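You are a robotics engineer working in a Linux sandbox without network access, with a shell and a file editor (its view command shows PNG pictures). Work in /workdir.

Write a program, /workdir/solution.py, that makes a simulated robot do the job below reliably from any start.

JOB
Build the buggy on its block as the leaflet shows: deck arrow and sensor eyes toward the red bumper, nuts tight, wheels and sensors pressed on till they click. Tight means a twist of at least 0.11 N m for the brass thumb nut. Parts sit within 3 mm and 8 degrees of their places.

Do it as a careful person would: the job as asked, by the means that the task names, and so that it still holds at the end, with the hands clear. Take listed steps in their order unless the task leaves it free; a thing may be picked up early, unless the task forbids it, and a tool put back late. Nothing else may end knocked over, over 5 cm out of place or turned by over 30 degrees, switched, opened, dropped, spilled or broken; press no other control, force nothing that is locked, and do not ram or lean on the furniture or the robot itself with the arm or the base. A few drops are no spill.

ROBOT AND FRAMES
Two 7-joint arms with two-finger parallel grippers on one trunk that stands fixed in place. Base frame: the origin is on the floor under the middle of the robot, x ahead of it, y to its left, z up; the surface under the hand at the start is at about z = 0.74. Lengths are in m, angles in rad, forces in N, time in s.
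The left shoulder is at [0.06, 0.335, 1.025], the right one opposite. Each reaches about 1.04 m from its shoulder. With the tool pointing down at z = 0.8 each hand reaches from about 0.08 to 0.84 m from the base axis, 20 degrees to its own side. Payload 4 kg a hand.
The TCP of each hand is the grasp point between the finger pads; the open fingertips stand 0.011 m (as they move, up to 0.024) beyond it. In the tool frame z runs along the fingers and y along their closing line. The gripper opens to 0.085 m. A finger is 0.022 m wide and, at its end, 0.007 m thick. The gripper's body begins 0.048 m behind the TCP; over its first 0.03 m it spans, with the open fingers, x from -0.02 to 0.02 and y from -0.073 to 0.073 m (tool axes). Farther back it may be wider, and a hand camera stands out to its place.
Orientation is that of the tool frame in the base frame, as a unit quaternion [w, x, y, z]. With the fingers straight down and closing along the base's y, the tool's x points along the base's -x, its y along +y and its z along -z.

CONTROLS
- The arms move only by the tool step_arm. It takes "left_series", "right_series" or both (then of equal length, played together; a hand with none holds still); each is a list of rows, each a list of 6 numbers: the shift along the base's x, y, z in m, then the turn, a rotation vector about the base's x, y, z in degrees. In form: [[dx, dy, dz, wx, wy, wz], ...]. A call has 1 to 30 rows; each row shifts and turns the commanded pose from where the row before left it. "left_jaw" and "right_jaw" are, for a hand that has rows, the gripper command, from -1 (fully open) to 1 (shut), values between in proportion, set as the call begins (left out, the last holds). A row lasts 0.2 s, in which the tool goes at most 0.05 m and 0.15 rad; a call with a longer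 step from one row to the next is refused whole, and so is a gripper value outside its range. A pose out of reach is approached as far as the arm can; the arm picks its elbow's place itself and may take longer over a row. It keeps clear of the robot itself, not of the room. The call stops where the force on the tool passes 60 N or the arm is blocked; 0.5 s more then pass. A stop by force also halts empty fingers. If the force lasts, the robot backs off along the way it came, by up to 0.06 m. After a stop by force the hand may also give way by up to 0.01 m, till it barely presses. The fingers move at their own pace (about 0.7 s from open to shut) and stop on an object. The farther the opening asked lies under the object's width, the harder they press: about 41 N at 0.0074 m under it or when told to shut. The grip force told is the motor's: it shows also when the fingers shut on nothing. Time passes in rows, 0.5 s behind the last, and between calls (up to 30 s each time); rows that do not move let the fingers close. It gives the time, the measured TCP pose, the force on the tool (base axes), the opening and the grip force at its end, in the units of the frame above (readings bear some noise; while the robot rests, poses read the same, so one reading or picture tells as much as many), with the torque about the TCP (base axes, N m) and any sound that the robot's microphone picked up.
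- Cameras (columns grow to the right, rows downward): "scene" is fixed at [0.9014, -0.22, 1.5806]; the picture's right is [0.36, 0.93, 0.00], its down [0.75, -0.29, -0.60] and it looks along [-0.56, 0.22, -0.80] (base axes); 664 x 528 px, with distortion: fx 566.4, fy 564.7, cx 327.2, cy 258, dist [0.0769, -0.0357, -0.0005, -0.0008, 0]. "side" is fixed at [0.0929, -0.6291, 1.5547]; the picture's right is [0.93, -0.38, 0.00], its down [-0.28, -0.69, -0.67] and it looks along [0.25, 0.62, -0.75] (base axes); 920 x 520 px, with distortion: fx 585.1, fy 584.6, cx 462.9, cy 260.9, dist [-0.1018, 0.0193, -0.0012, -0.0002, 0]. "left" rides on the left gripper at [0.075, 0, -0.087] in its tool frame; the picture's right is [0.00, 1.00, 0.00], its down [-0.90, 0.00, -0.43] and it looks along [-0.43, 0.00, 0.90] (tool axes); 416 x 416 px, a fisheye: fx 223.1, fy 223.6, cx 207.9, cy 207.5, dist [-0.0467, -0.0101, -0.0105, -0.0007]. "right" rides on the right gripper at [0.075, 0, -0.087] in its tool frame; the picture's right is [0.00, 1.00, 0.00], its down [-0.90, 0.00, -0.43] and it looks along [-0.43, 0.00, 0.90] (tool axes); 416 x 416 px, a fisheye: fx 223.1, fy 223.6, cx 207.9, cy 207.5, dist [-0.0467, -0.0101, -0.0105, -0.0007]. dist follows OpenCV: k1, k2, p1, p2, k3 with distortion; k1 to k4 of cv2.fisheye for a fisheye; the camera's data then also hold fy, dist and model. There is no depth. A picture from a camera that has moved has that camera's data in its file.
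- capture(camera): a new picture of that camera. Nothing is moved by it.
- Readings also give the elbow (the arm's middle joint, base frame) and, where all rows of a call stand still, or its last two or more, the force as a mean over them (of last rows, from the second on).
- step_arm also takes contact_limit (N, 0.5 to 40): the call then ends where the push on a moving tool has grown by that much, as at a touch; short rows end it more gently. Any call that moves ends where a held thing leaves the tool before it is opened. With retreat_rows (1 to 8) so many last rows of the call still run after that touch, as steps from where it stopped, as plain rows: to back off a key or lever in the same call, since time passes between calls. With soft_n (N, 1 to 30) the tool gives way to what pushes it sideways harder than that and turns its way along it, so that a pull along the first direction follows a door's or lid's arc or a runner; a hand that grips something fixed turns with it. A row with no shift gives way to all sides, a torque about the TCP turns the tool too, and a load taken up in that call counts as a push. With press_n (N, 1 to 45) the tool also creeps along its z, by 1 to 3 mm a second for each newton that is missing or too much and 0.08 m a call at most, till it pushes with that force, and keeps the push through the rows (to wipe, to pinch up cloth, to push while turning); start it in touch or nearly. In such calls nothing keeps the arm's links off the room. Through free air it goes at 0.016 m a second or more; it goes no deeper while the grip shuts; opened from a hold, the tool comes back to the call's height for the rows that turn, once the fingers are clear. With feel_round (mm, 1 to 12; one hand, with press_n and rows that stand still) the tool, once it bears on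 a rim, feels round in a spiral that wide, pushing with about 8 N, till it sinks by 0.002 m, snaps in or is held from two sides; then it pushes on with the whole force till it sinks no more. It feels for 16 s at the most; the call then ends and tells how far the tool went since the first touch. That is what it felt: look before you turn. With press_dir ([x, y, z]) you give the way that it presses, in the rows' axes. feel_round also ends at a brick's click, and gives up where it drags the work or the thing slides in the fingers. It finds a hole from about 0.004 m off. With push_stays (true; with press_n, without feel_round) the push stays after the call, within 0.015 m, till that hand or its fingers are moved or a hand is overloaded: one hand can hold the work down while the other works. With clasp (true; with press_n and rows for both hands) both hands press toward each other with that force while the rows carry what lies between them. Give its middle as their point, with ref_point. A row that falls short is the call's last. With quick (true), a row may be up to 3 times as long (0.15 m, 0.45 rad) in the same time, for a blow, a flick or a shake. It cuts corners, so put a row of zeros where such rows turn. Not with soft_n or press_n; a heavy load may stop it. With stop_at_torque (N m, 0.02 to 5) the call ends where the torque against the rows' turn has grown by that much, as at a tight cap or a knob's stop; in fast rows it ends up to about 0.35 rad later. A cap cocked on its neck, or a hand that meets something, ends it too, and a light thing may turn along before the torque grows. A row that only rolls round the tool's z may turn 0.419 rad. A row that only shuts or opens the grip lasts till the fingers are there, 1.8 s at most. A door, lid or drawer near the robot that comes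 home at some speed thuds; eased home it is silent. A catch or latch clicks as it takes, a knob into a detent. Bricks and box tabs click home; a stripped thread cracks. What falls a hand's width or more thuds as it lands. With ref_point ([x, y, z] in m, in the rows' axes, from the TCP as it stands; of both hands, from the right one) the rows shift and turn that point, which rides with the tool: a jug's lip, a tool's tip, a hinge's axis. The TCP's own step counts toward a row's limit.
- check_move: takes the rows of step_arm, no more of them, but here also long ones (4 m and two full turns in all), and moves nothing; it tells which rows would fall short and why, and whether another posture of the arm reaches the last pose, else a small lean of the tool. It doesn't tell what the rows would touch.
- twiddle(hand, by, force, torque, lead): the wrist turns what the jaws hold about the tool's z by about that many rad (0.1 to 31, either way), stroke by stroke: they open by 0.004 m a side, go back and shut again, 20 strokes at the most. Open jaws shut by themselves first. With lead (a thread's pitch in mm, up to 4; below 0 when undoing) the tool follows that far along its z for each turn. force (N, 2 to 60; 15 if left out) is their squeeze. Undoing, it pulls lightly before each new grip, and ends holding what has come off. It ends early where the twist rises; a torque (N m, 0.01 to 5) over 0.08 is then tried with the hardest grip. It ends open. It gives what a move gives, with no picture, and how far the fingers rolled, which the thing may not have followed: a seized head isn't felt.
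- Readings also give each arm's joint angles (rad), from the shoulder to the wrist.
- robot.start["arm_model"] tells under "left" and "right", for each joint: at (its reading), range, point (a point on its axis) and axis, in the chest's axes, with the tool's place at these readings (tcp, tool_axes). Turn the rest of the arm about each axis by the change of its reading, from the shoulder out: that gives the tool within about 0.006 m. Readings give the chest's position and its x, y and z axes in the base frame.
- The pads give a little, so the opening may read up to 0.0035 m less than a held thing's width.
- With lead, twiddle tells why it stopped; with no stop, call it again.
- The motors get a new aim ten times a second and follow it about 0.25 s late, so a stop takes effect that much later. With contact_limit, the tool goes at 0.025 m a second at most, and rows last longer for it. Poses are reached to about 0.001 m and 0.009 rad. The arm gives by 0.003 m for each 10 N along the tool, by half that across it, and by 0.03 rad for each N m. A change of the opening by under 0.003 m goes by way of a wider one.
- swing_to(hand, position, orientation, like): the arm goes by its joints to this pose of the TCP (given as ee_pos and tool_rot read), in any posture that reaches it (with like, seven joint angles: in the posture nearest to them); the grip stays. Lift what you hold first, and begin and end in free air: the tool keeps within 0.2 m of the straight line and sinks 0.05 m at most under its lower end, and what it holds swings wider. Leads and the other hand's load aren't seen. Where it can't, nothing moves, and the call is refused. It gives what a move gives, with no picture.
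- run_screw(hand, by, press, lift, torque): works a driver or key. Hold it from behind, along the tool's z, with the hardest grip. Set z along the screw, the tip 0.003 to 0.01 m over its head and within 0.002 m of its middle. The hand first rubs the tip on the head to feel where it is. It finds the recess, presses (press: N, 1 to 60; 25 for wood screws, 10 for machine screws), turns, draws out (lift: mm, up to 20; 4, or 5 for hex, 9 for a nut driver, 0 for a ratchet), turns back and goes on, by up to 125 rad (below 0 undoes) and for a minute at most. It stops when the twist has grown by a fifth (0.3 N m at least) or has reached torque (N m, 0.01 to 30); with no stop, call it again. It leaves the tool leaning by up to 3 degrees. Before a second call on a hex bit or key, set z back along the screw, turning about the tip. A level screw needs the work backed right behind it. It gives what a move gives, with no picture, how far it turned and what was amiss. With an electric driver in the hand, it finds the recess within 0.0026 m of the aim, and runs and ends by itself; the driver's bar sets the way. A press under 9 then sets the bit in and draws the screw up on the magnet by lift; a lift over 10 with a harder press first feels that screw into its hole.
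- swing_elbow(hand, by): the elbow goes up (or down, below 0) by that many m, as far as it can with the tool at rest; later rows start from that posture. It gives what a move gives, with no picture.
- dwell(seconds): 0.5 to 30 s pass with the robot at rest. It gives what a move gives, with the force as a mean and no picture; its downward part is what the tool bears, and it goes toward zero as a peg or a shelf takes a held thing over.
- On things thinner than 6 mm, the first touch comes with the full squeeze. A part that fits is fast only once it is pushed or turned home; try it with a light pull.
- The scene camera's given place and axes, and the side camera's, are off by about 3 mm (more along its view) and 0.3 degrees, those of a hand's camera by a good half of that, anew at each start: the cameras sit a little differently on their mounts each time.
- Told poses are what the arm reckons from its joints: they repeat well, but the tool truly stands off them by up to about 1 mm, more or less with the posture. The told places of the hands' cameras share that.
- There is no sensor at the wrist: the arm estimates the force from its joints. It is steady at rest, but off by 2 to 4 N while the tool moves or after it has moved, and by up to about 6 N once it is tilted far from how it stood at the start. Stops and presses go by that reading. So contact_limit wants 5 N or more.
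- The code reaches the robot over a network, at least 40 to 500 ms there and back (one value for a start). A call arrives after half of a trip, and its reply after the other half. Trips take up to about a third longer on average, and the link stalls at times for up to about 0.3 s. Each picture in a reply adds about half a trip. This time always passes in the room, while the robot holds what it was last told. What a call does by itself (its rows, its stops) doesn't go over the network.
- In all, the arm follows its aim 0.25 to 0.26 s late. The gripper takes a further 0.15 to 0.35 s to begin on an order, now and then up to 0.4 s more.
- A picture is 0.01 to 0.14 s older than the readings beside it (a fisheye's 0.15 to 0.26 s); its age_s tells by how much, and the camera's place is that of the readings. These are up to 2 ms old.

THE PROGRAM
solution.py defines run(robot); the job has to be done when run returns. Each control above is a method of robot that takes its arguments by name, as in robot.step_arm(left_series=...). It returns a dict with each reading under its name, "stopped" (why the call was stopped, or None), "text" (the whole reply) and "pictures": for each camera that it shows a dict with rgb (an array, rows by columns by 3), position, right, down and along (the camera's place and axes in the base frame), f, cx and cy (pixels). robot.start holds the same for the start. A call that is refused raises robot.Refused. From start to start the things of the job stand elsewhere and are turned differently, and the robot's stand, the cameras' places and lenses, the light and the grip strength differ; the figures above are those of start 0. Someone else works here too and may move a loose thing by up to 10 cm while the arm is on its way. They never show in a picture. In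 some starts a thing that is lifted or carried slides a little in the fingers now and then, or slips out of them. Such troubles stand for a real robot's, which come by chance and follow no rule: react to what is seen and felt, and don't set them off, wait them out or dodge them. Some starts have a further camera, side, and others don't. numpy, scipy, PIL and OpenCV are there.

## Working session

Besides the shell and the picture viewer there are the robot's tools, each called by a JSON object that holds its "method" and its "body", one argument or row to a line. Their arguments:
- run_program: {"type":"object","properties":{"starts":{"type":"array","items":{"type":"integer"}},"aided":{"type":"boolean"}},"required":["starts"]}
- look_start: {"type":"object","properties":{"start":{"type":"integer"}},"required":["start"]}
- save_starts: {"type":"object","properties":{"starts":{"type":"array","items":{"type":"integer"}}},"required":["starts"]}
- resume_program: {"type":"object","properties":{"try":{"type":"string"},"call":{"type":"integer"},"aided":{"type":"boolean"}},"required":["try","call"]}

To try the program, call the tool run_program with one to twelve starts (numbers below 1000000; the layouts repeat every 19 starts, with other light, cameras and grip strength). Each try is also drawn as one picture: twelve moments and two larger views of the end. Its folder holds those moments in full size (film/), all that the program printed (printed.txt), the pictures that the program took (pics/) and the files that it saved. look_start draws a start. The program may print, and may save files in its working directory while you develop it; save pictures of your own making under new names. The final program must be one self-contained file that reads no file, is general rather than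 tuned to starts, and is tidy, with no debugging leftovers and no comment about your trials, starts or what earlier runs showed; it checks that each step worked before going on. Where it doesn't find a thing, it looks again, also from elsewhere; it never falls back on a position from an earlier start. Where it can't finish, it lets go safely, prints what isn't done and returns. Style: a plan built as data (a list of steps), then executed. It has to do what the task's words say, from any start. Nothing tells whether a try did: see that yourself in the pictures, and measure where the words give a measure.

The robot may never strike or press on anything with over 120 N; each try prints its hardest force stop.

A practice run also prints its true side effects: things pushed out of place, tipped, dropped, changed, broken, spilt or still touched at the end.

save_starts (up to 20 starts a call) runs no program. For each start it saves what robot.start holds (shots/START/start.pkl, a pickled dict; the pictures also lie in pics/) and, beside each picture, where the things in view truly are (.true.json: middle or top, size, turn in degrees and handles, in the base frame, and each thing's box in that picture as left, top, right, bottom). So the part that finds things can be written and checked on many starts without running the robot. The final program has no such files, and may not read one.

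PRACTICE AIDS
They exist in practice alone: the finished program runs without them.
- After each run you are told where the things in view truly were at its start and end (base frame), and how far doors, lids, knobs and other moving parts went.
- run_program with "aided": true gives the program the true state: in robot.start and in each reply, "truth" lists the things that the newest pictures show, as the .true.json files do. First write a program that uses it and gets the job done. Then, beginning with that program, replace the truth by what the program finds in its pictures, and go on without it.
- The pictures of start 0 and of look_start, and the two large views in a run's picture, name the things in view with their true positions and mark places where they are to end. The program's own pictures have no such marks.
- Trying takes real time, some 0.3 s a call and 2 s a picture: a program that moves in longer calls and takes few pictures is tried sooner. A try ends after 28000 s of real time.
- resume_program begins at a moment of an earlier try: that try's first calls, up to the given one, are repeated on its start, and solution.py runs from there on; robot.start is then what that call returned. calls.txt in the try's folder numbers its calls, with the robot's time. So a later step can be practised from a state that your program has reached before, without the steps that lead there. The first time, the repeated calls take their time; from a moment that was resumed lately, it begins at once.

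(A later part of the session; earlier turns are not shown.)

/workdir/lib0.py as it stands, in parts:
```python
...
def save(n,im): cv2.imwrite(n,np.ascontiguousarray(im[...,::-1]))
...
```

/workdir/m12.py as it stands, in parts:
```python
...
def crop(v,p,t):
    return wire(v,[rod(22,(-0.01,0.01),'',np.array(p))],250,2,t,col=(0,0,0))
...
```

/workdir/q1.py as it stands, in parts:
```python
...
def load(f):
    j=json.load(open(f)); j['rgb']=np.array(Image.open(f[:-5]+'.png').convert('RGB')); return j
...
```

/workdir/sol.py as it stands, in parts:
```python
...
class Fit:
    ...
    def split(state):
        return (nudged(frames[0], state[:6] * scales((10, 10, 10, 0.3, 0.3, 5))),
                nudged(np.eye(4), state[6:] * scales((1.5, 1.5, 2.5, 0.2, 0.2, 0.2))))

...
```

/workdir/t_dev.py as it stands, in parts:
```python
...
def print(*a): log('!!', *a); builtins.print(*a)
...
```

View /workdir/o.png

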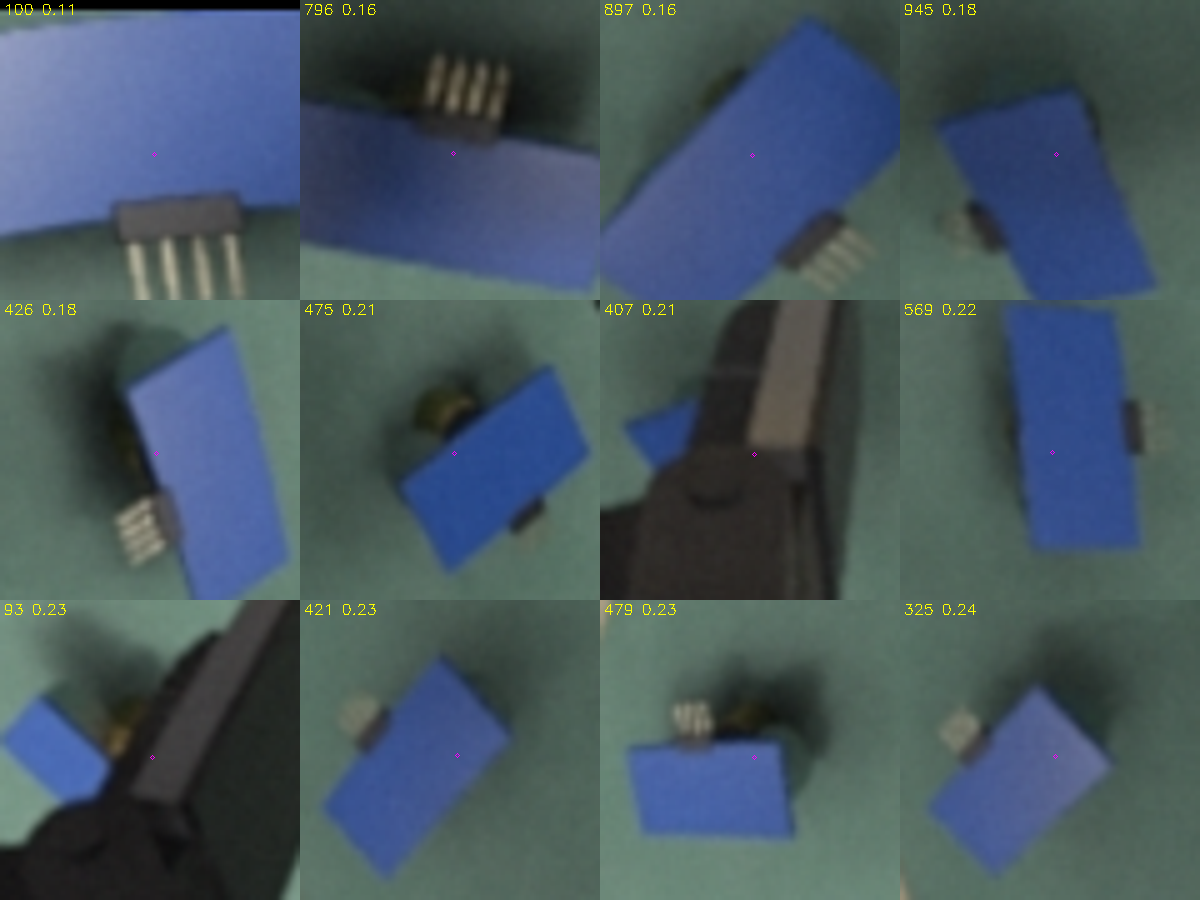

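View /workdir/v/o2.png

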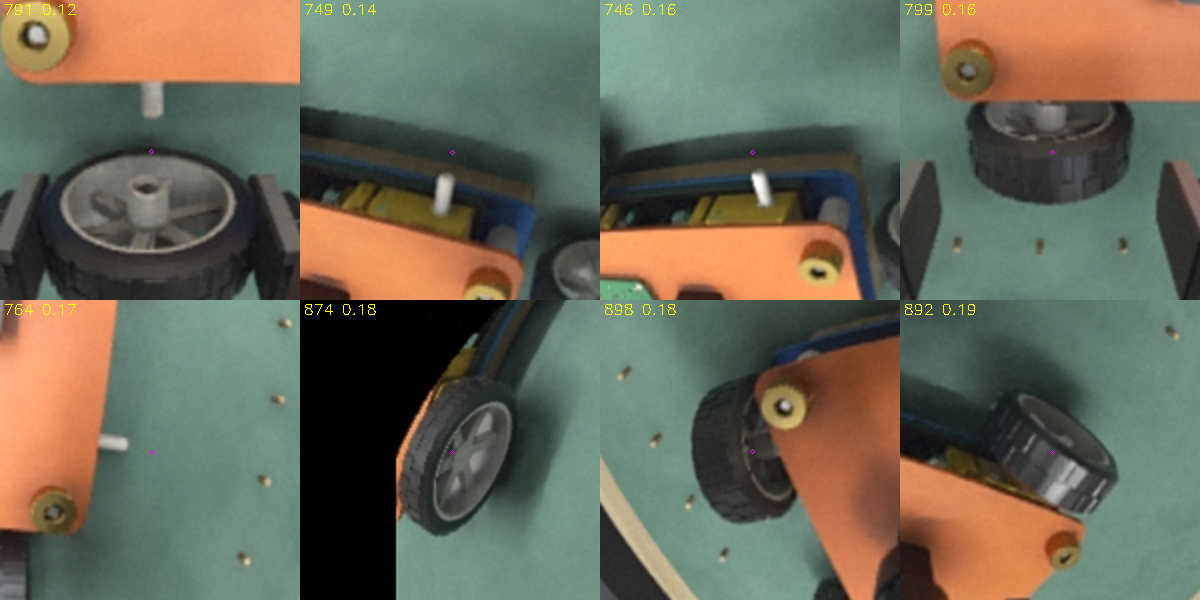

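```bash
cd /workdir && ls shots | tr '\n' ' '; python - <<'P'
import json,glob
for s in (16,35,54):
    fs=glob.glob(f'shots/{s}/pics/*scene*.true.json')
    if not fs: continue
    t=json.load(open(fs[0])); t=t if isinstance(t,list) else t.get('things',t)
    print(s,[(x['name'][-8:],x.get('middle')) for x in t if any(k in x['name'] for k in('nut','sonar','ultra','battery'))])
P
head -c 600 runs/018_start35/detail.txt; grep -n "nut" runs/018_start35/detail.txt | head -12 | cut -c1-200; cat src/40_bench.py
```

```text
0 1 10 11 12 13 14 15 16 17 18 2 25 28 29 3 30 39 4 41 45 5 51 57 58 6 61 62 64 69 7 70 71 8 9 16 [(' battery', None), ('humb nut', None), ('humb nut', None)]
!! drops []
STATE s0 call 0 t 0.0
STEP 0 finding the kit
  #1 t5 step_ l n23  -> [ 420.6  420.5 1060.1] w85.3 F[ 0.6 -0.3  0. ]  
  #2 t8 swing l n0 position=[0.42, 0.42, 1.06] -> [ 420.   419.8 1059.8] w85.3 F[ 1.4 -0.8  0.6]  
  #4 t14 step_ r n24 jaw=-1.0 -> [ 481.   -70.7 1058.8] w85.3 F[2.1 0.1 1.2]  
  #5 look 0 looks<find_bench<prepare [ 481.   -70.7 1058.8] y-180 l[-0. -0.]
  #7 t19 step_ r n17 jaw=-1.0 -> [ 468.5 -115.3  859.1] w85.3 F[ 3.6  1.6 -0.1]  
  #8 look 1 looks<calibrate<find_bench [ 468.5 -115.3  859.1] y110 l[-0. -0.]
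  #10 t23 step_ r n14 jaw=-1.0 -> [ 436.1 -186.5  860.177: candidates nut 4 8.0s
78:    ? nut (508.9 -550.5 745.3) yaw -90.1 tilt 0.0 0.73
79:    ? nut (366.4 -36.0 753.4) yaw -90.0 tilt 0.0 0.69
80:    ? nut (600.8 -430.6 753.3) yaw -90.1 tilt 0.0 0.60
110: scrutinised nut 0.2s
111:    ? close nut (601.3 -431.0 753.3) yaw -90.0 tilt 0.0 0.88
171: candidates nut 1 8.1s
511:STEP 12 front left nut
512: plan nut (601.3 -431.0 753.3) yaw -90.1 tilt 0.0 0.3s right cost 0.3 grip 0.0 m5 pick [ 601.3 -431.   774.5] y165 l[ 0. -0.] place [ 520.  -257.4  828.5] y-166 l[0. 0.]
515:    ? hover nut (601.5 -430.6 753.3) yaw -90.1 tilt 0.0 0.66
550:    ? in place? front left nut [-0.  -0.3 -0.3] mm [-0.2 -0.1  0. ] deg 0.65
551:DONE front left nut t786 wall1651 TRUE ss thumb nut [ 335. -245.  753.] off [-186.9   12.6  -54.3] yaw -90.0 tilt 0
# ---------------------------------------------------------------- what lies where

TABLE_HEIGHT = 0.74
# How far a fit may move a part from its guess: in mm along x, y and z, and in degrees about them.
LYING, LEANING = (3, 3, 0.05, 0.05, 0.05, 8), (3, 3, 0.5, 2, 2, 8)
SEATED, FREE = (1.5, 1.5, 0.7, 1, 1, 1.5), (4, 4, 4, 12, 12, 12)
# The ratings from which a part is worth a closer look, counts as seen from afar or from close by, and is in its place.
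LIKELY, PLAIN, FOUND, THERE = 0.17, 0.62, 0.38, 0.27
SEARCH_MARGIN = 0.2           # how far beyond the mat parts are sought
ALIKE = [NEUTRAL, ("bright", "white", "steel"), ("blue", "navy"), ("yellow", "brass", "wood"), ("red", "pink")]


@dataclass(eq=False)
class Part:
    kind: Kind
    frame: np.ndarray

    @property
    def solids(self):
        return placed(self.kind.solids, self.frame)

    @property
    def middle(self):
        return carry(self.frame, self.kind.middle)


def nearest_views(views, point, count):
    """The views that show a point best: from near, and not at the rim of the picture."""
    def poorness(view):
        return np.linalg.norm(point - view.eye) * (1 + ramp(angle_between(point - view.eye, view.frame[:3, 2]), 38, 52))

    return sorted((view for view in views if view.shows(point[None])[0]), key=poorness)[:count]


def evidence(views, colours, points, known=()):
    """How much each point of a grid has these colours, over the views in which nothing known accounts for that."""
    flat = points.reshape(-1, 3)
    alike = set(colours).union(*(group for group in ALIKE if set(group) & set(colours)))
    misleading = [solid.grown(3 * MM) for solid in known if solid.colour in alike]
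    total, weights = np.zeros(len(flat)), np.full(len(flat), 1 / 0.45 ** 3)
    for view in views:
        ranges = np.linalg.norm(flat - view.eye, axis=1)
        seen = np.flatnonzero(ranges < 2 * (view.eye[2] - flat[:, 2]))
        seen = seen[view.behind(known).shows(flat[seen])]
        seen = seen[first_hit(misleading, view.eye, unit(flat[seen] - view.eye))[1] < 0]
        total[seen] += sample(view.likeness(colours), view.project(points)).ravel()[seen] / ranges[seen] ** 3
        weights[seen] += 1 / ranges[seen] ** 3
    return (total / weights).reshape(points.shape[:2]).astype(np.float32)


def best_of(pairs):
    return max(pairs, key=lambda pair: pair[1])


def slide_part(kind, views, *search):
    return best_of(slide(views, solids, colours, *search) for solids, colours in kind.looks)


def refit(kind, frame, views, spread, reach):
    """Fits a part near a frame, and rates the fit by its edges and its colours from 0 to about 1."""
    def rated(solids, colours):
        result = fit(views, solids, colours, frame, spread, reach)
        suits = cover(views, solids, colours, result.frame) if result.support else 0
        return result.frame, np.sqrt(max(suits, 0) * result.support / 0.7)

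    return best_of(rated(*look) for look in kind.looks)


def sureness(kind, frame, views):
    """How much more the views speak for a part's mark being as in this frame than as in its flipped twin."""
    return sum(marking(view, kind.solids, kind.mark, frame) - marking(view, kind.solids, kind.mark, frame @ kind.flip)
               for view in views)


def sagging(kind, frame, view):
    """How far a held part has slid down from this frame, as far as a view makes that plain."""
    options = [refit(kind, shifted(frame, -drop * MM * Z), [view], (0.5, 0.5, 2, 1, 1, 1), 3)
               for drop in range(0, 25, 4)]
    found, rating = best_of(options)
    drop, sight = frame[2, 3] - found[2, 3], unit(view.eye - carry(frame, kind.middle))
    plain = drop * np.hypot(*sight[:2]) > 1.8 * MM and rating > 0.3 and (drop < 6 * MM or rating > 1.5 * options[0][1])
    return drop if plain and drop > 3 * MM else 0


def find_chassis(views):
    """The frame of the chassis, with x toward its red bumper; None if the views don't show it."""
    points = level_grid((0.15, -0.6), (0.85, 0.6), 5 * MM, TABLE_HEIGHT + 35 * MM)
    blue = cv2.GaussianBlur(evidence(views, ("blue",), points), (0, 0), 7)
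    point = points[np.unravel_index(blue.argmax(), blue.shape)]
    views, plate = nearest_views(views, point, 2), CHASSIS[:1]
    rough, _ = best_of(slide(views, plate, "blue", pose(point, turn(Z, yaw)), 42, 6) for yaw in range(0, 180, 5))
    rough = slide(views, plate, "blue", rough, 6, 2)[0]
    ends = [fit(views, CHASSIS, "blue", rough @ pose(rotation=turn(Z, yaw)), (5, 5, 0.05, 0.05, 0.05, 3), 2).frame
            for yaw in (0, 180)]
    best = max(ends, key=lambda frame: cover(views, CHASSIS[1:2], ("red",), frame))
    seen = cover(views, CHASSIS, ("blue",), best) > 0.55 and cover(views, CHASSIS[1:2], ("red",), best) > 0.05
    return best if seen else None


class Bench:
    """The mat, the leaflet, the buggy so far and the loose parts."""

    def __init__(self, chassis):
        self.chassis = chassis
        self.mat = chassis @ inverse(BLOCK)
        self.leaflet = []
        self.mounted = {}       # for each step its part, with its frame in that of the chassis
        self.loose = []
        self.last_laid = pose()

    @property
    def table_height(self):
        return self.mat[2, 3] - 8 * MM

    def floors(self):
        return placed(MAT, self.mat) + [Solid(pose((0.5, 0, self.table_height - 0.05)), np.array([1, 1, 0.05]), False)]

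    def mat_rim(self):
        points = carry(self.mat, MAT[0].edges(Z, 3 * MM)[0])
        return points[points[:, 2] > self.mat[2, 3] - 0.1 * MM] - MM * Z

    def buggy(self, without=None):
        """Its solids in the frame of the chassis."""
        return CHASSIS + [solid for part in self.mounted.values() if part is not without for solid in part.solids]

    def solids(self, *without):
        loose = [solid for part in self.loose if part not in without for solid in part.solids]
        return placed(HOLDERS, self.mat) + self.leaflet + placed(self.buggy(*without[:1]), self.chassis) + loose

    def seat(self, step):
        """Where a step's part belongs, given how the part that carries it sits."""
        if step.on is None:
            return self.chassis @ step.seat
        return self.chassis @ self.mounted[step.on].frame @ inverse(step.on.seat) @ step.seat

    def way(self, step):
        return self.chassis[:3, :3] @ step.way

    def ground(self, points):
        """The height of the mat, the table, the deck's rails or the buggy under each point."""
        plates = [solid for solid in self.buggy() if not solid.is_round]
        eye, flat = np.array([0.5, 0, 100.0]), points.reshape(-1, 3)
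        rays = unit(flat - eye)
        depth = first_hit(placed(plates, self.chassis) + placed(RAILS, self.mat) + self.floors(), eye, rays)[0]
        return (eye[2] + depth * rays[:, 2]).reshape(points.shape[:-1])

    def lying(self, kind, point, rotation):
        """The frame of a part that lies flat, turned like this, on what is under it at the point."""
        frame = pose(point - rotation @ kind.middle, rotation)
        skin = carry(frame, kind.skin)
        skin = skin[skin[:, 2] < skin[:, 2].min() + 15 * MM]
        return shifted(frame, Z * (self.ground(point + 0.6 * (skin - point)) - skin[:, 2]).max())

    def brinks(self, kind, point):
        """The directions of the mat's edges over which a part at the point may have tipped onto the table."""
        local = carry(inverse(self.mat), point)
        return [np.cross(Z, self.mat[:3, axis] * np.sign(local[axis])) for axis in (0, 1)
                if -0.3 * kind.size < abs(local[axis]) - MAT[0].half[axis] < kind.size + 3 * MM]

    def bridging(self, kind, point, rotation, edge):
        """The frame of a part that has tipped over an edge as far as it goes."""
        options = []
        for tilt in range(6, 37, 3):
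            frame = pose(point - turn(edge, tilt) @ rotation @ kind.middle, turn(edge, tilt) @ rotation)
            skin = carry(frame, kind.skin)
            options.append(shifted(frame, Z * (self.ground(skin) - skin[:, 2]).max()))
        return min(options, key=lambda frame: carry(frame, kind.middle)[2])

    def sightings(self, kind, views, known):
        """Spots with the colour of a kind and about its size, the likeliest first."""
        step, reach = max(2 * MM, kind.size / 12), np.abs(self.mat[:3, :3]) @ MAT[0].half + SEARCH_MARGIN
        eyes = np.array([view.eye for view in views])
        points = level_grid(np.maximum(eyes.min(0) - 0.25, self.mat[:3, 3] - reach),
                            np.minimum(eyes.max(0) + 0.25, self.mat[:3, 3] + reach), step, self.table_height)
        points[..., 2] = self.ground(points)
        table = evidence(views, ("wood", "green", "blue", "orange"), points)
        on_table, spots = ramp(cv2.GaussianBlur(table, (0, 0), 1.5 * kind.size / step), 0.15, 0.3), []
        for colour, height in kind.clues:
            found = evidence(views, (colour,), points + height * MM * Z, known)
            inner, outer = (cv2.GaussianBlur(found, (0, 0), share * kind.size / step) for share in (0.4, 1.0))
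            merit = (inner - outer) * on_table
            peaks = (merit == cv2.dilate(merit, np.ones((7, 7)))) & (merit > 0.05)
            spots += zip(merit[peaks], points[peaks] + min(0.4 * kind.size, 25 * MM) * Z)
        spots = [point for _, point in sorted(spots, key=lambda spot: -spot[0])]
        return [point for i, point in enumerate(spots)
                if all(np.linalg.norm(point - better) > 0.6 * kind.size for better in spots[:i])]

    def identify(self, kind, point, views):
        """The frame in which a part best explains what the views show near a point, and its rating."""
        best, step = (None, 0.0), max(1.5, kind.size / MM / 10)
        for rank, rest in enumerate(kind.rests):
            on_end = kind.is_round and abs(rest[2, 2]) > 0.999
            yaws = [0] if on_end else range(0, 360 if len(kind.turns) in (1, len(ROUND)) else 180, 15)
            guesses = [self.lying(kind, point, self.mat[:3, :3] @ turn(Z, yaw) @ rest) for yaw in yaws]
            slid = [slide_part(kind, views, guess, 6 * step, step) for guess in guesses]
            for guess, _ in sorted(slid, key=lambda pair: -pair[1])[:2]:
                middle, rotation = carry(guess, kind.middle), guess[:3, :3]
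                poses = [(self.lying(kind, middle, rotation), LYING, 0)]
                poses += [(self.bridging(kind, middle, rotation, edge), LEANING, 0.04)
                          for edge in self.brinks(kind, middle)]
                for frame, spread, doubt in poses:
                    frame = slide_part(kind, views, frame, 3 * step, step)[0]
                    frame, rating = refit(kind, frame, views, spread, 4)
                    best = best_of([best, (frame, rating - doubt - 0.08 * (rank >= kind.usual))])
            if best[1] > 0.7 and rank + 1 >= kind.usual:
                break
        return self.right_way_round(kind, *best, views)

    def as_laid(self, frame):
        """Whether a round part points as the one last laid down there did (1), the other way (-1), or neither (0)."""
        return round(frame[:3, 2] @ self.last_laid[:3, 2]) * (distance(self.last_laid, frame) < 0.04)

    def right_way_round(self, kind, frame, rating, views):
        """The frame or its flipped twin, as the views tell; if they tell little, as the part was laid down."""
        if frame is None or not kind.mark:
            return frame, rating
        if sureness(kind, frame, views) + 15 * kind.is_round * self.as_laid(frame) > -2:
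            return frame, rating
        return frame @ kind.flip, max(rating, refit(kind, frame @ kind.flip, views, LEANING, 2)[1])

    def scrutinise(self, kind, point, views):
        """Like identify, but for close views from several sides, which also tell of a part that lies askew."""
        frame, rating = self.identify(kind, point, views)
        if frame is None:
            return frame, rating
        best, middle = (frame, rating + 0.06), carry(frame, kind.middle)
        level_axes = [axis for axis in frame[:3, :3].T if abs(axis[2]) < 0.8]
        for tilt, axis in [(0, X), *product((25, -25, 45, -45), level_axes)]:
            if tilt and best[1] > 0.75:
                break
            start = pose(middle, turn(axis, tilt)) @ shifted(frame, -middle)
            for plane in ((X, Y), (X, Z), (Y, Z)):
                start = slide_part(kind, views, start, 8, 2, plane)[0]
            best = best_of([best, refit(kind, start, views, FREE, 8)])
        if best[1] < PLAIN:
            frame, rating = self.tumbled(kind, point, views)
            best = best_of([best, (frame, rating - 0.15)])
        return self.right_way_round(kind, *best, views)

    def tumbled(self, kind, point, views):
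        """The frame and the rating of a part that lies any way up, on anything, where the views agree on its colour."""
        reach, step, spots = kind.size + 15 * MM, max(1.5, kind.size / MM / 8), []
        for height in np.arange(self.table_height + 5 * MM, self.chassis[2, 3] + 0.07, step * MM):
            points = level_grid(point - reach, point + reach, step * MM, height)
            found = evidence(views, tuple(colour for colour, _ in kind.clues), points, self.solids())
            found = cv2.GaussianBlur(found, (0, 0), 0.3 * kind.size / MM / step, borderType=cv2.BORDER_CONSTANT)
            spots.append((points.reshape(-1, 3)[found.argmax()], found.max()))
        middle = best_of(spots)[0]
        tips = [turn(Z, yaw) @ turn(Y, tilt) for tilt in range(15, 180, 30)
                for yaw in np.arange(0, 359, 360 / round(12 * np.sin(np.radians(tilt))))]
        rotations = [tip @ spin for tip in tips for spin in (SAME if kind.is_round else ROUND[::2])]
        slid = [slide_part(kind, views, pose(middle - rotation @ kind.middle, rotation), 3 * step, step, (X, Y, Z))
                for rotation in rotations]
        starts = [start for start, _ in sorted(slid, key=lambda pair: -pair[1])[:10]]
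        starts += [start @ kind.flip for start in starts if kind.mark]
        return refit(kind, best_of(refit(kind, start, views, FREE, 8) for start in starts)[0], views, FREE, 4)

    def add(self, kind, frame):
        """Notes a loose part. A round one is taken to be spun so that its y lies level.

        If its ends look alike, it is taken to point as it did when it was laid down there, or else upward.
        """
        if kind.is_round:
            hint = self.last_laid[:3, 2] if distance(self.last_laid, frame) < 0.04 else Z
            axis = frame[:3, 2] * (1 if kind.mark or frame[:3, 2] @ hint >= 0 else -1)
            level = unit(np.cross(Z, axis) if abs(axis[2]) < 0.99 else np.cross(axis, self.mat[:3, 0]))
            frame = pose(frame[:3, 3], np.stack([np.cross(level, axis), level, axis], 1))
        self.loose.append(Part(kind, frame))

    def is_taken(self, point):
        """Whether a known loose part is there."""
        return any(solid.gap(point[None])[0] < 2 * MM for part in self.loose for solid in part.solids)

    def candidates(self, kind, views, count):
        """Frames with their ratings, the best first, in which the views may show so many more parts of a kind."""
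        known, found = self.solids(), []
        hidden = [view.behind(known) for view in views]
        for point in self.sightings(kind, views, known)[:count + 8]:
            close = nearest_views(hidden, point + 3 * MM * Z, 3)
            if close and all(np.linalg.norm(point - carry(frame, kind.middle)) > kind.size
                             for frame, rating in found if rating > 0.4):
                found.append(self.identify(kind, point, close))
            if sum(rating > PLAIN for _, rating in found) >= count:
                break
        return sorted((pair for pair in found if pair[1] > LIKELY), key=lambda pair: -pair[1])

    def track(self, views):
        """Updates where the buggy stands, and tells whether the views agree with that."""
        loose = [solid for part in self.loose for solid in part.solids]
        views, buggy, colours = [view.behind(loose) for view in views], self.buggy(), ("blue", "orange")
        result = fit(views, buggy, colours, self.chassis, (2, 2, 0.05, 0.05, 0.05, 1.5), 4)
        if result.count < 100:
            return True
        if result.support < 0.3:
            start, _ = best_of(slide(views, buggy, colours, self.chassis @ pose(rotation=turn(Z, yaw)), 30, 3)
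                               for yaw in range(-12, 13, 2))
            result = max(result, fit(views, buggy, colours, start, (3, 3, 0.05, 0.05, 0.05, 2), 8),
                         key=lambda option: option.support)
        DEBUG("track", result.support, result.count)
        if result.support > 0.2:
            self.chassis = pose((*result.frame[:2, 3], self.chassis[2, 3]), turn(Z, yaw_of(result.frame)))
        return result.support > 0.2

    def in_place(self, step, views):
        """The frame of a step's part on the chassis if the views show it in its seat, or else None."""
        kind, seat, others = KINDS[step.kind], self.seat(step), self.solids(self.mounted.get(step))
        views = [view.behind(others) for view in views]
        places = [seat, shifted(seat, 3 * MM * Z)] if step.kind == "nut" else [seat]    # a nut may not be run down yet
        tolerance = (3, 8) if step.action != "lay" else (2.2, 1.5 if step.kind == "deck" else 5)
        for place in places:
            frame, rating = refit(kind, place, views, SEATED, 4)
            frame = kind.alike(frame, place)
            DEBUG("in place? " + step.title, difference(frame, seat), rating)
            if rating > THERE and within(frame, place, *tolerance):
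                return inverse(self.chassis) @ frame
        return None

    def free_spots(self, part):
        """Level spots with room for a part and the fingers: the nearest, and the roomiest on each side of the buggy."""
        size = part.kind.size
        points = level_grid((0.32, -0.5), (0.6, 0.42), 0.015, self.mat[2, 3] + 4 * MM).reshape(-1, 3)
        room = np.min([solid.gap(points) for solid in self.solids(part)], axis=0) - size
        on_mat, on_buggy = carry(inverse(self.mat), points), carry(inverse(self.chassis), points)
        past_rim = (np.abs(on_mat) - MAT[0].half)[:, :2].max(1)
        level = (np.abs(past_rim) > size + 4 * MM) & (past_rim < size + 0.05) & (on_mat[:, 1] > size - MAT[0].half[1])
        usable = level & (room > 20 * MM) & (np.abs(on_buggy[:, :2]) > np.array([0.12, 0.11]) + size).any(1)
        way = np.linalg.norm(points - part.middle, axis=1)
        cramp = np.linalg.norm(points[:, :2] - [0.45, -0.05], axis=1) / 6 - np.minimum(room, 0.08)
        choices = [(usable, way), (usable & (on_buggy[:, 0] > 0), cramp), (usable & (on_buggy[:, 0] < 0), cramp)]
        return points[sorted({np.where(some, cost, np.inf).argmin() for some, cost in choices if some.any()})]

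    def find_leaflet(self, views):
        """Looks for the leaflet beyond the mat; its pictures of parts would mislead, and the hands must miss it."""
        start = self.mat[:3, 3] + [0.26, 0, -8 * MM]
        rough, _ = best_of(slide(views, LEAFLET, "white", pose(start, turn(Z, yaw)), 300, 20)
                           for yaw in range(-24, 25, 8))
        close, merit = best_of(slide(views, LEAFLET, "white", rough @ pose(rotation=turn(Z, yaw)), 30, 6)
                               for yaw in (-3, 0, 3))
        if merit > 0.4:
            frame = fit(views, LEAFLET, "white", close, (10, 10, 0.5, 0.1, 0.1, 3), 8).frame
            self.leaflet = placed(LEAFLET + LEAFLET_STAND, frame)
        return merit


def DEBUG(*a):
    pass
```

```bash
cd /workdir && cat src/50_planning.py; sed -n '/^KINDS/,$p' src/10_models.py | head -80
```

```text
# ---------------------------------------------------------------- choosing grips and ways

HOVER = 45 * MM
RELEASE = 2.5 * MM      # how far each finger draws back from a part that it lets go
EASY, HARD = 12, 22     # the costs of a transfer above which the part is better laid down first, and it isn't tried
HEADROOM = 50 * MM      # over the table, for a hand that passes where something may have been put
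SAG = 12 * MM           # more room under a load, which may slide down in the fingers
# Bare spots on the deck that lie well over the block, so that a push there doesn't tip the buggy.
HOLDING_SPOTS = [(-52, 0, 27), (-68, 0, 27), *[(x, y * b, 27) for x, y in ((71, 16), (35, 28), (3, 22)) for b in SIDES]]


def drawn_back(tool):
    """Poses on the way back from this one to where the tool hovers."""
    return [tool, backed(tool, 15 * MM), backed(tool, HOVER)]


class Room:
    """What a hand must keep clear of, between some places."""

    def __init__(self, bench, solids, *places):
        places = np.array([place[:3, 3] for place in places])
        skins = [solid.skin(max(3 * MM, solid.half.min() / 4)) for solid in solids if solid not in bench.leaflet]
        points = np.vstack(skins + [bench.mat_rim()])
        self.points = points[((points > places.min(0) - 0.3) & (points < places.max(0) + 0.3)).all(1)]
        self.slabs = [floor.grown(-MM) for floor in bench.floors()] + [sheet.grown(12 * MM) for sheet in bench.leaflet]

    def gap(self, solids, frames):
        """How near a body comes to anything in any of its frames; all beyond 2 cm counts as that much."""
        points, gap = corners(solids), 0.02
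        low, high = points.min(0) - gap, points.max(0) + gap
        for frame in frames:
            near = carry(inverse(frame), self.points)
            near = near[((near > low) & (near < high)).all(1)]
            gap = min(gap, *(slab.gap(carry(frame, points)).min() for slab in self.slabs),
                      *(solid.gap(near).min() for solid in solids if len(near)))
            if gap < 0:
                break
        return gap

    def crowding(self, solids, frames):
        gap = self.gap(solids, frames)
        return 10 * ramp(gap, 3 * MM, 0) ** 2 + 50 * (gap < 0)

    def placing_cost(self, width, entry):
        """What it costs a tool pose to bring a part of that width along an entry, let it go and leave."""
        shut, loose = gripper(width), gripper(width + 2 * RELEASE)

        def cost(tool):
            leaving = self.crowding(loose, drawn_back(tool))
            coming = [shifted(tool, -k * entry) for k in (0, 0.5, 1)]
            return leaving if leaving > 50 else max(leaving, self.crowding(shut, coming))

        return cost


def cheapest(options, costs, extra, bound, patience=None):
    """The option with the least cost under a bound; the extra cost is only worked out where it could matter."""
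    best = None
    for i in np.argsort(costs)[:patience]:
        if costs[i] >= bound:
            break
        cost = costs[i] + extra(options[i])
        if cost < bound:
            best, bound = options[i], cost
    return best, bound


def lowest(points, frames):
    """The height of a body's lowest point in each of its frames."""
    return (frames[..., 2, :3] @ points.T).min(-1) + frames[..., 2, 3]


def scraping(tools, opening, floor):
    """The cost of tool poses in which the hand would come too near a floor of that height."""
    return 50 * (lowest(outline(opening), tools) < floor + 0.5 * MM)


def spun(kind, frames):
    """All frames that give a part the places and looks of these."""
    return np.concatenate([frame @ np.array([pose(rotation=spin) for spin in kind.turns]) for frame in frames])


@dataclass
class Transfer:
    hand: Hand
    part: Part
    grip: Grip
    margin: float       # between each open finger and the part
    pick: np.ndarray    # poses of the tool
    place: np.ndarray
    entry: np.ndarray   # the last stretch of the way to the place
    cost: float


def plan_transfer(bench, hands, grips, goals, entry, without, part, bound):
    """The easiest hand, grip and poses that take a part to one of the goals, along an entry; None if there is none."""
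    others = bench.solids(part, without)
    around, beside = (Room(bench, solids, part.frame) for solids in (others + part.solids, others))
    there = Room(bench, others, *goals)
    starts, ends, options = spun(part.kind, [part.frame]), spun(part.kind, goals), []
    start_floor, end_floors = (np.minimum(lowest(corners(part.kind.solids), frames), bench.mat[2, 3])
                               for frames in (starts, ends))
    for grip in grips:
        picks, places = starts @ grip.tool, ends @ grip.tool
        at_start = scraping(picks, grip.width, start_floor)
        for hand in hands if at_start.min() == 0 else ():
            pick_costs = hand.strain(picks) + at_start
            place_costs = hand.strain(places) + scraping(places, grip.width, end_floors)
            own = grip.cost + 0.5 * hand.parked
            least = own + pick_costs.min() + place_costs.min()
            options.append((least, own, hand, grip, picks, pick_costs, places, place_costs))
    options.sort(key=lambda option: option[0])

    best = None
    for least, own, hand, grip, picks, pick_costs, places, place_costs in options[:150]:
        if least >= bound - 0.3:
            break
        place, place_cost = cheapest(places, place_costs, there.placing_cost(grip.width, entry),
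                                     bound - own - pick_costs.min(), 12)
        for margin, haste in ((5 * MM, 0), (3 * MM, 1.5)) if place is not None else ():
            shut, wide = gripper(grip.width), gripper(grip.width + 2 * margin)

            def at_pick(tool):
                cost = beside.crowding(shut, [tool])
                return cost if cost > 50 else max(cost, around.crowding(wide, drawn_back(tool)))

            pick, pick_cost = cheapest(picks, pick_costs, at_pick, bound - own - place_cost - haste, 12)
            if pick is not None:
                bound = own + place_cost + haste + pick_cost
                best = Transfer(hand, part, grip, margin, pick, place, entry, bound)
    return best


def resting_frames(bench, part, rest):
    """The frames in which a part could be laid down one way up, on free spots."""
    yaws = [0] if part.kind.is_round and abs(rest[2, 2]) > 0.999 else range(0, 360, 30)
    lift = 0 if part.kind.lies_flat(pose(rotation=rest)) else 2 * MM
    return [shifted(bench.lying(part.kind, spot, bench.mat[:3, :3] @ turn(Z, yaw) @ rest), lift * Z)
            for spot in bench.free_spots(part) for yaw in yaws]


def handiest(kind, frames, onward):
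    """Those of the frames from which a part's onward transfer would be about the easiest."""
    costs = []
    for frame in frames:
        transfer = onward(Part(kind, frame), min(costs + [HARD]) + 2)
        costs.append(transfer.cost if transfer else np.inf)
    return [frame for frame, cost in zip(frames, costs) if cost <= min(costs + [HARD]) + 2]


def plan_set_down(bench, hand, origin):
    """The pose of the tool that lays its load down: where it came from if that will do, or else on a free spot."""
    part = Part(hand.load.kind, hand.tool @ hand.load.frame)
    way_back = [] if origin is None else [origin]
    for goals in (way_back, *(resting_frames(bench, part, rest) for rest in part.kind.rests)):
        if goals:
            tools = spun(part.kind, goals) @ inverse(hand.load.frame)
            placing_cost = Room(bench, bench.solids(), *goals).placing_cost(hand.opening, -20 * MM * Z)
            tool, _ = cheapest(tools, hand.strain(tools), placing_cost, 45)
            if tool is not None:
                return tool
    raise Trouble(f"there is nowhere to lay the {part.kind.name} down")


def easiest(hands, tools):
    """The hand and the one of these poses that suit each other best."""
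    return min(((hand, tool) for hand in hands for tool in tools),
               key=lambda pair: pair[0].strain(pair[1]) + 0.5 * pair[0].parked)


def plan_looks(bench, hands, point, count, back, faces):
    """A hand, and its poses for so many slanted views of a point from different sides, about so far back.

    For each of the faces, given by its normal, the pose that shows it best is added.
    """
    room, body, best = Room(bench, bench.solids(), pose(point)), gripper(FULL_OPENING), None
    for hand in hands:
        tools = []
        for yaw in range(0, 360, 20):
            options = [backed(pose(point, tool_rotation(yaw) @ turn(Y, lean)), back + more)
                       for lean in (-20, 0, 20) for more in (0, 0.03)]
            tools += [tool for tool in options if hand.strain(tool) < 5 and room.gap(body, [tool]) > 10 * MM
                      and corners(placed(body[:2], tool))[:, 2].min() > bench.table_height + HEADROOM][:1]
        merit = len(tools) - 3 * hand.parked - sum(hand.strain(tool) for tool in tools) / 5
        if tools and (best is None or merit > best[0]):
            best = merit, hand, sorted(tools, key=lambda tool: hand.posture(tool)[2])
    if best is None:
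        return None, []
    _, hand, tools = best
    chosen = {round(k * (len(tools) - 1)) for k in (np.linspace(0.1, 0.9, count) if count > 1 else [0.5])}
    sights = unit(np.array([carry(tool, CAMERA_PLACE) for tool in tools]) - point)
    tools = [tools[i] for i in sorted(chosen | {(sights @ face).argmax() for face in faces})]
    return hand, tools if hand.posture(hand.aim)[2] < 0 else tools[::-1]


def way_out(bench, hand):
    """The shifts that lift a load: straight up, unless it first has to slide out from under something."""
    room, body = Room(bench, bench.solids(), hand.aim), hand.solids()
    for aside in [0 * X] + [length * MM * spin[:, 0] for length in (5, 10) for spin in ROUND[::2]]:
        rising = [shifted(hand.aim, aside + up * MM * Z) for up in (4, 8, 12, 16, 20)]
        if room.gap(body, rising) > (MM if aside.any() else -MM):
            return [aside + 2 * MM * Z] * int(aside.any()) + [aside + 20 * MM * Z]
    return [20 * MM * Z]


def clear_way(bench, hand, goal, opening, extra):
    """Waypoints up, across and down to a goal, no higher than the hand and its load need to pass over everything."""
    room, body = Room(bench, bench.solids() + extra, hand.aim, goal), hand.solids() + gripper(opening)[:10]
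    least = max(hand.aim[2, 3], goal[2, 3])
    if distance(hand.aim, goal) > 0.06:
        hanging = max(end[2, 3] - lowest(corners(body), end) for end in (hand.aim, goal))
        least = max(least, bench.table_height + HEADROOM + hanging)
    for level in np.arange(least, 1.1, 15 * MM).tolist() + [1.1]:
        up, over = (shifted(end, (level - end[2, 3]) * Z) for end in (hand.aim, goal))
        if room.gap(body, hand.route([(up, 1), (over, 25 * MM)])[1:]) > 12 * MM:
            break
    return [shifted(end, Z * SAG * bool(hand.load)) for end in (up, over)] + [goal]


def plan_hold(bench, hand, worker, work):
    """The pose in which a hand's shut fingers bear on the deck, near the other hand's work but well clear of it."""
    body, tools, levers = gripper(0), [], []
    for spot, yaw, lean, toward in product(np.array(HOLDING_SPOTS) * MM, range(0, 360, 45), (20, 32), (-35, 0, 35)):
        rotation = tool_rotation(yaw, -hand.side * lean * turn(Z, toward)[:, 0])
        tips = corners(body[:2]) @ rotation.T
        tools.append(pose(carry(bench.chassis, spot) - tips[tips[:, 2] < tips[:, 2].min() + MM].mean(0), rotation))
        levers.append(abs(spot[0] - carry(inverse(bench.chassis), work[0][:3, 3])[0]) / 0.05 + abs(spot[1]) / 0.015)
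    tools = np.array(tools)
    wrists = tools[:, :3, 3] - WRIST_TO_TCP * tools[:, :3, 2]
    apart = hand.side * (wrists[:, 1] - backed(work[0], WRIST_TO_TCP)[1, 3])
    room = Room(bench, bench.solids(), bench.chassis)
    at_work = [solid.grown(10 * MM) for tool in work for solid in placed(worker.solids(), tool)]
    busy = Room(bench, at_work, bench.chassis)

    def crowding(tool):
        cost = 20 * ramp(busy.gap(body, [tool, backed(tool, HOVER)]), 20 * MM, 0) ** 2
        return cost if cost >= 20 else cost + room.crowding(body, [shifted(tool, 4 * MM * Z)])

    tool, _ = cheapest(tools, hand.strain(tools) + 10 * ramp(apart, 0.25, 0.1) + levers, crowding, 20)
    if tool is None:
        raise Trouble("no hand can hold the buggy down")
    return tool


KINDS = {kind.name: kind for kind in (
    Kind("battery", BATTERY, ("purple", "white", "black"), [("purple", 15)], SAME,
         [turn(X, a) for a in (0, 180, 90, -90)],
         pinches((0, 0, 0), Y, 37, [(0, 0, 0), (0, 12, 1.5), (-3, 0, 1.5)])
         + pinches((0, 0, 0), X, 68, [(0, 0, 1), (-3, 0, 2)]), mark=BATTERY[-1], flip=pose(rotation=turn(Z, 180))),
    Kind("motor", MOTOR, ("yellow", "white"), [("yellow", 14)], SAME, [turn(X, a) for a in (0, 180, 90, -110)],
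         pinches((4, 0, 0), Y, 18.8, [(1, 0, 0), (-3.5, 0, 1)]) + pinches((12, 0, 0), Y, 18.8, [(-4.5, 0, 2)])
         + pinches((-0.4, 0, 0), X, 64.2, [(1, 0, 3), (-2, 0, 3.5)])
         + pinches((4, 0, 0), Z, 22, [(1, 0, 3), (-3, 0, 3.5)]), usual=2),
    Kind("spacer", SPACER, ("white",), [("bright", 22), ("bright", 8)], ROUND_AND_OVER, [np.eye(3), turn(Y, 90)],
         pinches((0, 0, 6), Y, 12, [(8, 0, 0), (8, 4, 0.3), (3.5, 0, 1), (3.5, 4, 1.2), (3.5, 7.5, 2)]),
         guises=[(LIT_SPACER, ("bright",))]),
    Kind("deck", DECK, ("orange",), [("orange", 15)], SAME, SAME,
         [grip for line in (X, Y) for grip in pinches((-18, 0, 12), line, 26, [(7, 0, 0)], tilts=(0, -15, 15))]),
    Kind("nut", NUT, ("brass",), [("brass", 6)], ROUND, [np.eye(3), turn(Y, 90), turn(Y, 180)],
         pinches((0, 0, 0), Y, 16, NUT_REACHES, [0])
         + pinches((0, 0, 0), Y, 16, NUT_REACHES, range(15, 360, 15), firm=False),
         topples=[turn(Y, 30), turn(Y, 108)]),
    Kind("wheel", WHEEL, ("steel", "black"), [("steel", 18)], ROUND, [turn(Y, 90), np.eye(3), turn(Y, 180)],
         pinches((0, 0, 0), Y, 60, [(12, 0, 0), (12, 4, 0.5), (6, 0, 1), (6, 6, 2)])
         + pinches((24, 0, 0), Z, 22, [(6, 0, 2), (2, 0, 3)], (0, -15, 15, -30, 30), firm=False),
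         mark=WHEEL[-1], flip=pose(rotation=turn(Y, 180))),
    Kind("scanner", SCANNER, ("red", "black"), [("red", 31), ("black", 22)], ROUND,
         [np.eye(3), turn(Y, 90), turn(Y, 180), turn(Y, 30)],
         pinches((0, 0, 10), Y, 44, [(7, 0, 0), (7, 5, 1), (3, 0, 1.5)]),
         mark=SCANNER[2], flip=pose_mm(0, 0, 28, turn(X, 180))),
    Kind("sonar", SONAR, ("navy", "steel"), [("navy", 9)], SAME, [turn(Y, 90), turn(Y, -90)],
         pinches((2, 0, 13), Y, 45, [(7, 0, 0), (4, 0, 0.5), (4, 5, 0.5), (2, 6, 1.5)], tilts=np.arange(-120, 121, 7.5))
         + pinches((8, 0, 13), Y, 43.5, [(4, 0, 2), (3, 6, 2), (1.5, 6, 3)], tilts=np.arange(-120, 121, 7.5))
         + [grip for b in SIDES for grip in pinches((2, 13 * b, 12.6), Z, 20.2, [(4, 4, 3), (2, 4, 3.5)], firm=False)],
         usual=2, guises=[(SONAR, ("navy",))], mark=SONAR[3], flip=pose_mm(0, 0, 25.2, turn(X, 180))),
)}
```

```bash
cd /workdir && tail -5 runs/018_start35/printed.txt | cut -c1-200; grep -n "nut\|sonar" runs/018_start35/detail.txt | grep -v "#" | cut -c1-190 | sed -n 1,50p; cat src/45_steps.py | head -120; sed -n '/^SONAR/,/^$/p' src/10_models.py
```

```text
drops []
front left wheel: the front left wheel doesn't go into its place
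calls 915 t 1930 cpu 191
75: candidates sonar 1 4.2s
76:    ? sonar (329.8 -236.1 760.3) yaw 64.5 tilt 90.0 0.49
77: candidates nut 4 8.0s
78:    ? nut (508.9 -550.5 745.3) yaw -90.1 tilt 0.0 0.73
79:    ? nut (366.4 -36.0 753.4) yaw -90.0 tilt 0.0 0.69
80:    ? nut (600.8 -430.6 753.3) yaw -90.1 tilt 0.0 0.60
110: scrutinised nut 0.2s
111:    ? close nut (601.3 -431.0 753.3) yaw -90.0 tilt 0.0 0.88
144: scrutinised sonar 5.7s
145:    ? close sonar (328.1 -235.7 771.3) yaw 112.7 tilt 93.1 0.61
171: candidates nut 1 8.1s
511:STEP 12 front left nut
512: plan nut (601.3 -431.0 753.3) yaw -90.1 tilt 0.0 0.3s right cost 0.3 grip 0.0 m5 pick [ 601.3 -431.   774.5] y165 l[ 0. -0.] place [ 520.  -257.4  828.5] y-166 l[0. 0.]
515:    ? hover nut (601.5 -430.6 753.3) yaw -90.1 tilt 0.0 0.66
550:    ? in place? front left nut [-0.  -0.3 -0.3] mm [-0.2 -0.1  0. ] deg 0.65
551:DONE front left nut t786 wall1651 TRUE ss thumb nut [ 335. -245.  753.] off [-186.9   12.6  -54.3] yaw -90.0 tilt 0
553:STEP 13 tightening the front left nut
561:    ? in place? front left nut [ 0.2 -1.1 -0.2] mm [ 0. -0.  0.] deg 0.49
562:DONE tightening the front left nut t827 wall1764 
564:STEP 14 front right nut
565: plan nut (366.4 -36.0 753.4) yaw -90.1 tilt 0.0 0.5s right cost 0.3 grip 0.0 m5 pick [366.4 -36.  774.6] y-135 l[ 0. -0.] place [ 450.6 -256.8  828.5] y-165 l[0. 0.]
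568:    ? hover nut (366.0 -35.7 753.3) yaw -90.1 tilt 0.0 0.93
603:    ? in place? front right nut [-0.6  0.1 -0.2] mm [-0.   0.2  0. ] deg 0.26
612:    ? in place? front right nut [-0.3 -0.8 -1. ] mm [ 0.2  0.1 -0. ] deg 0.48
613:DONE front right nut t942 wall2019 TRUE ss thumb nut [ 450. -257.  806.] off [-0.6 -0.5 -1.3] yaw -11.0 tilt 0
615:STEP 15 tightening the front right nut
627:    ? in place? front right nut [ 0.4 -0.9 -0.2] mm [-0.1  0.1  0. ] deg 0.49
628:DONE tightening the front right nut t984 wall2093 
630:STEP 16 rear left nut
631: plan nut (508.9 -550.5 745.3) yaw -90.1 tilt 0.0 0.3s right cost 0.3 grip 0.0 m5 pick [ 508.9 -550.5  766.5] y150 l[ 0. -0.] place [526.4 -85.2 828.5] y-151 l[0. 0.]
634:    ? hover nut (509.5 -550.9 745.3) yaw -90.1 tilt 0.0 0.86
669:    ? in place? rear left nut [-0.4 -0.9 -0.1] mm [0. 0. 0.] deg 0.51
670:DONE rear left nut t1084 wall2327 TRUE ss thumb nut [ 449. -256.  806.] off [ -76.6 -170.6   -1.3] yaw 56.0 tilt 0
672:STEP 17 tightening the rear left nut
680:    ? in place? rear left nut [ 0.6 -0.8 -0.2] mm [-0. -0.  0.] deg 0.43
681:DONE tightening the rear left nut t1127 wall2440 
683:STEP 18 rear right nut
709: candidates nut 1 3.2s
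710:    ? nut (337.9 -242.3 753.3) yaw -90.1 tilt 0.0 0.31
718: scrutinised nut 1.4s
719:    ? close nut (335.5 -244.4 753.3) yaw -90.1 tilt 0.0 0.52
720: plan nut (335.5 -244.4 753.3) yaw -90.1 tilt 0.0 5.1s None
721: plan nut (335.5 -244.4 753.3) yaw -90.1 tilt 0.0 0.4s right cost 3.8 grip 0.0 m5 pick [ 335.5 -244.4  774.5] y-165 l[ 0. -0.] place [453.9 -82.9 828.5] y-152 l[ 0. -0.]
722: plan sonar (328.1 -235.7 771.3) yaw 112.7 tilt 93.1 0.3s right cost 0.8 grip 0.0 m5 pick [ 337.6 -248.   782.7] y128 l[9. 6.] place [443.4  75.9 772.6] y-120 l[-6.  4.]
725:    ? hover sonar (328.8 -235.9 771.3) yaw 112.4 tilt 93.1 0.66
734: plan nut (335.5 -244.4 753.3) yaw -90.1 tilt 0.0 0.4s right cost 3.8 grip 0.0 m5 pick [ 335.5 -244.4  774.5] y-165 l[ 0. -0.] place [453.9 -82.9 828.5] y-152 l[ 0. -0.]
737:    ? hover nut (335.4 -244.5 753.3) yaw -90.1 tilt 0.0 0.79
772:    ? in place? rear right nut [ 0.6 -0.8 -0.2] mm [-0.1 -0.   0. ] deg 0.50
773:DONE rear right nut t1326 wall2889 TRUE ss thumb nut [453. -84. 806.] off [-0.3  0.  -1.3] yaw 170.0 tilt 0
775:STEP 19 tightening the rear right nut
# ---------------------------------------------------------------- the plan

@dataclass(eq=False)
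class Step:
    action: str                 # the method of the builder that does it
    title: str
    kind: str = None
    seat: np.ndarray = None     # where the part belongs, in the frame of the chassis
    depth: float = 0            # how many mm it goes from first meeting its seat till it is home
    way: tuple = (0, 0, -1)     # the way that it goes there
    on: "Step" = None           # the step that brought the part which it sits on, or works on
    covers: list = field(default_factory=list)


CORNERS = [(1, 1, "front left"), (1, -1, "front right"), (-1, 1, "rear left"), (-1, -1, "rear right")]

LAY_BATTERY = Step("lay", "battery", "battery", pose_mm(0, 0, 9.5), 6)
LAY_MOTORS = [Step("lay", f"{name} motor", "motor", pose_mm(40.45 * a, 40.5 * b, 11, np.diag([a, b, a * b])), 6)
              for a, b, name in CORNERS]
LAY_SPACERS = [Step("lay", f"{name} spacer", "spacer", pose_mm(86 * a, 36 * b, 11.5), 31.5) for a, b, name in CORNERS]
LAY_DECK = Step("lay", "deck", "deck", pose_mm(0, 0, 27), 8.5)
START_NUTS = [Step("screw_on", f"{name} nut", "nut", pose_mm(86 * a, 36 * b, 32), 4.5) for a, b, name in CORNERS]
CLICK_WHEELS = [Step("click", f"{name} wheel", "wheel", pose_mm(61.55 * a, 68.5 * b, 11, turn(X, 90 * b)),
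                     9.5, (0, -b, 0), motor)
                for (a, b, name), motor in zip(CORNERS, LAY_MOTORS)]
CLICK_SONAR = Step("click", "sonar", "sonar", pose_mm(78.3, 0, 34.8), 6.5, on=LAY_DECK)
CLICK_SCANNER = Step("click", "scanner", "scanner", pose_mm(-18, 0, 51.5), 9, on=LAY_DECK)

PLAN = [
    Step("prepare", "finding the kit"),
    LAY_BATTERY, *LAY_MOTORS, *LAY_SPACERS,
    Step("check", "check before the deck goes on", covers=[LAY_BATTERY, *LAY_MOTORS, *LAY_SPACERS]),
    LAY_DECK,
    *[step for nut in START_NUTS for step in (nut, Step("tighten", f"tightening the {nut.title}", on=nut))],
    Step("centre", "setting the buggy straight for its wheels"),
    *CLICK_WHEELS,
    Step("centre", "setting the buggy straight for its sensors"),
    CLICK_SONAR, CLICK_SCANNER,
    Step("centre", "setting the buggy straight on its block"),
    Step("check", "last check", covers=[*START_NUTS, *CLICK_WHEELS, CLICK_SONAR, CLICK_SCANNER]),
]
SEARCH_ORDER = ("deck", "motor", "battery", "wheel", "scanner", "sonar", "nut", "spacer")


SONAR = [
    box((-0.8, 0.8), (-22.4, 22.4), (2.5, 22.7), "navy"),
    *[rod(16, (0.8, 12), "steel", (0, 13 * b, 12.7), X) for b in SIDES],
    box((-1.25, 1.25), (-5, 5), (0, 2.5), "black", vague=True),
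    box((-0.3, 0.3), (-4.2, 4.2), (-6.5, 0), "steel", vague=True),
]
```

```bash
cd /workdir && cat > q2.py <<'P'
import sys, glob, numpy as np, cv2
from PIL import Image
def ends(runs,out):
    rows=[]
    for run in runs:
        fs=sorted([f for f in glob.glob(f'runs/{run}/pics/*.png') if 'left' in f or 'right' in f],key=lambda f:int(f.split('/')[-1].split('_')[0]))
        T=[]
        for f in fs[-3:]:
            a=np.array(Image.open(f).convert('RGB').crop((58,58,358,358))); cv2.putText(a,run[4:]+' '+f.split('/')[-1][:-4],(3,14),0,0.45,(255,255,0),1); T.append(a)
        rows.append(np.hstack(T))
    if len(rows)%2: rows.append(rows[0]*0)
    Image.fromarray(np.vstack([np.hstack(rows[i:i+2]) for i in range(0,len(rows),2)])).save(out)
if __name__=='__main__':
    ends([f'{sys.argv[1]}_start{s}' for s in sys.argv[2:]],'o.png')
P
python q2.py 024 108 109 110 112 113 114 115
```

```text
(no output)
```

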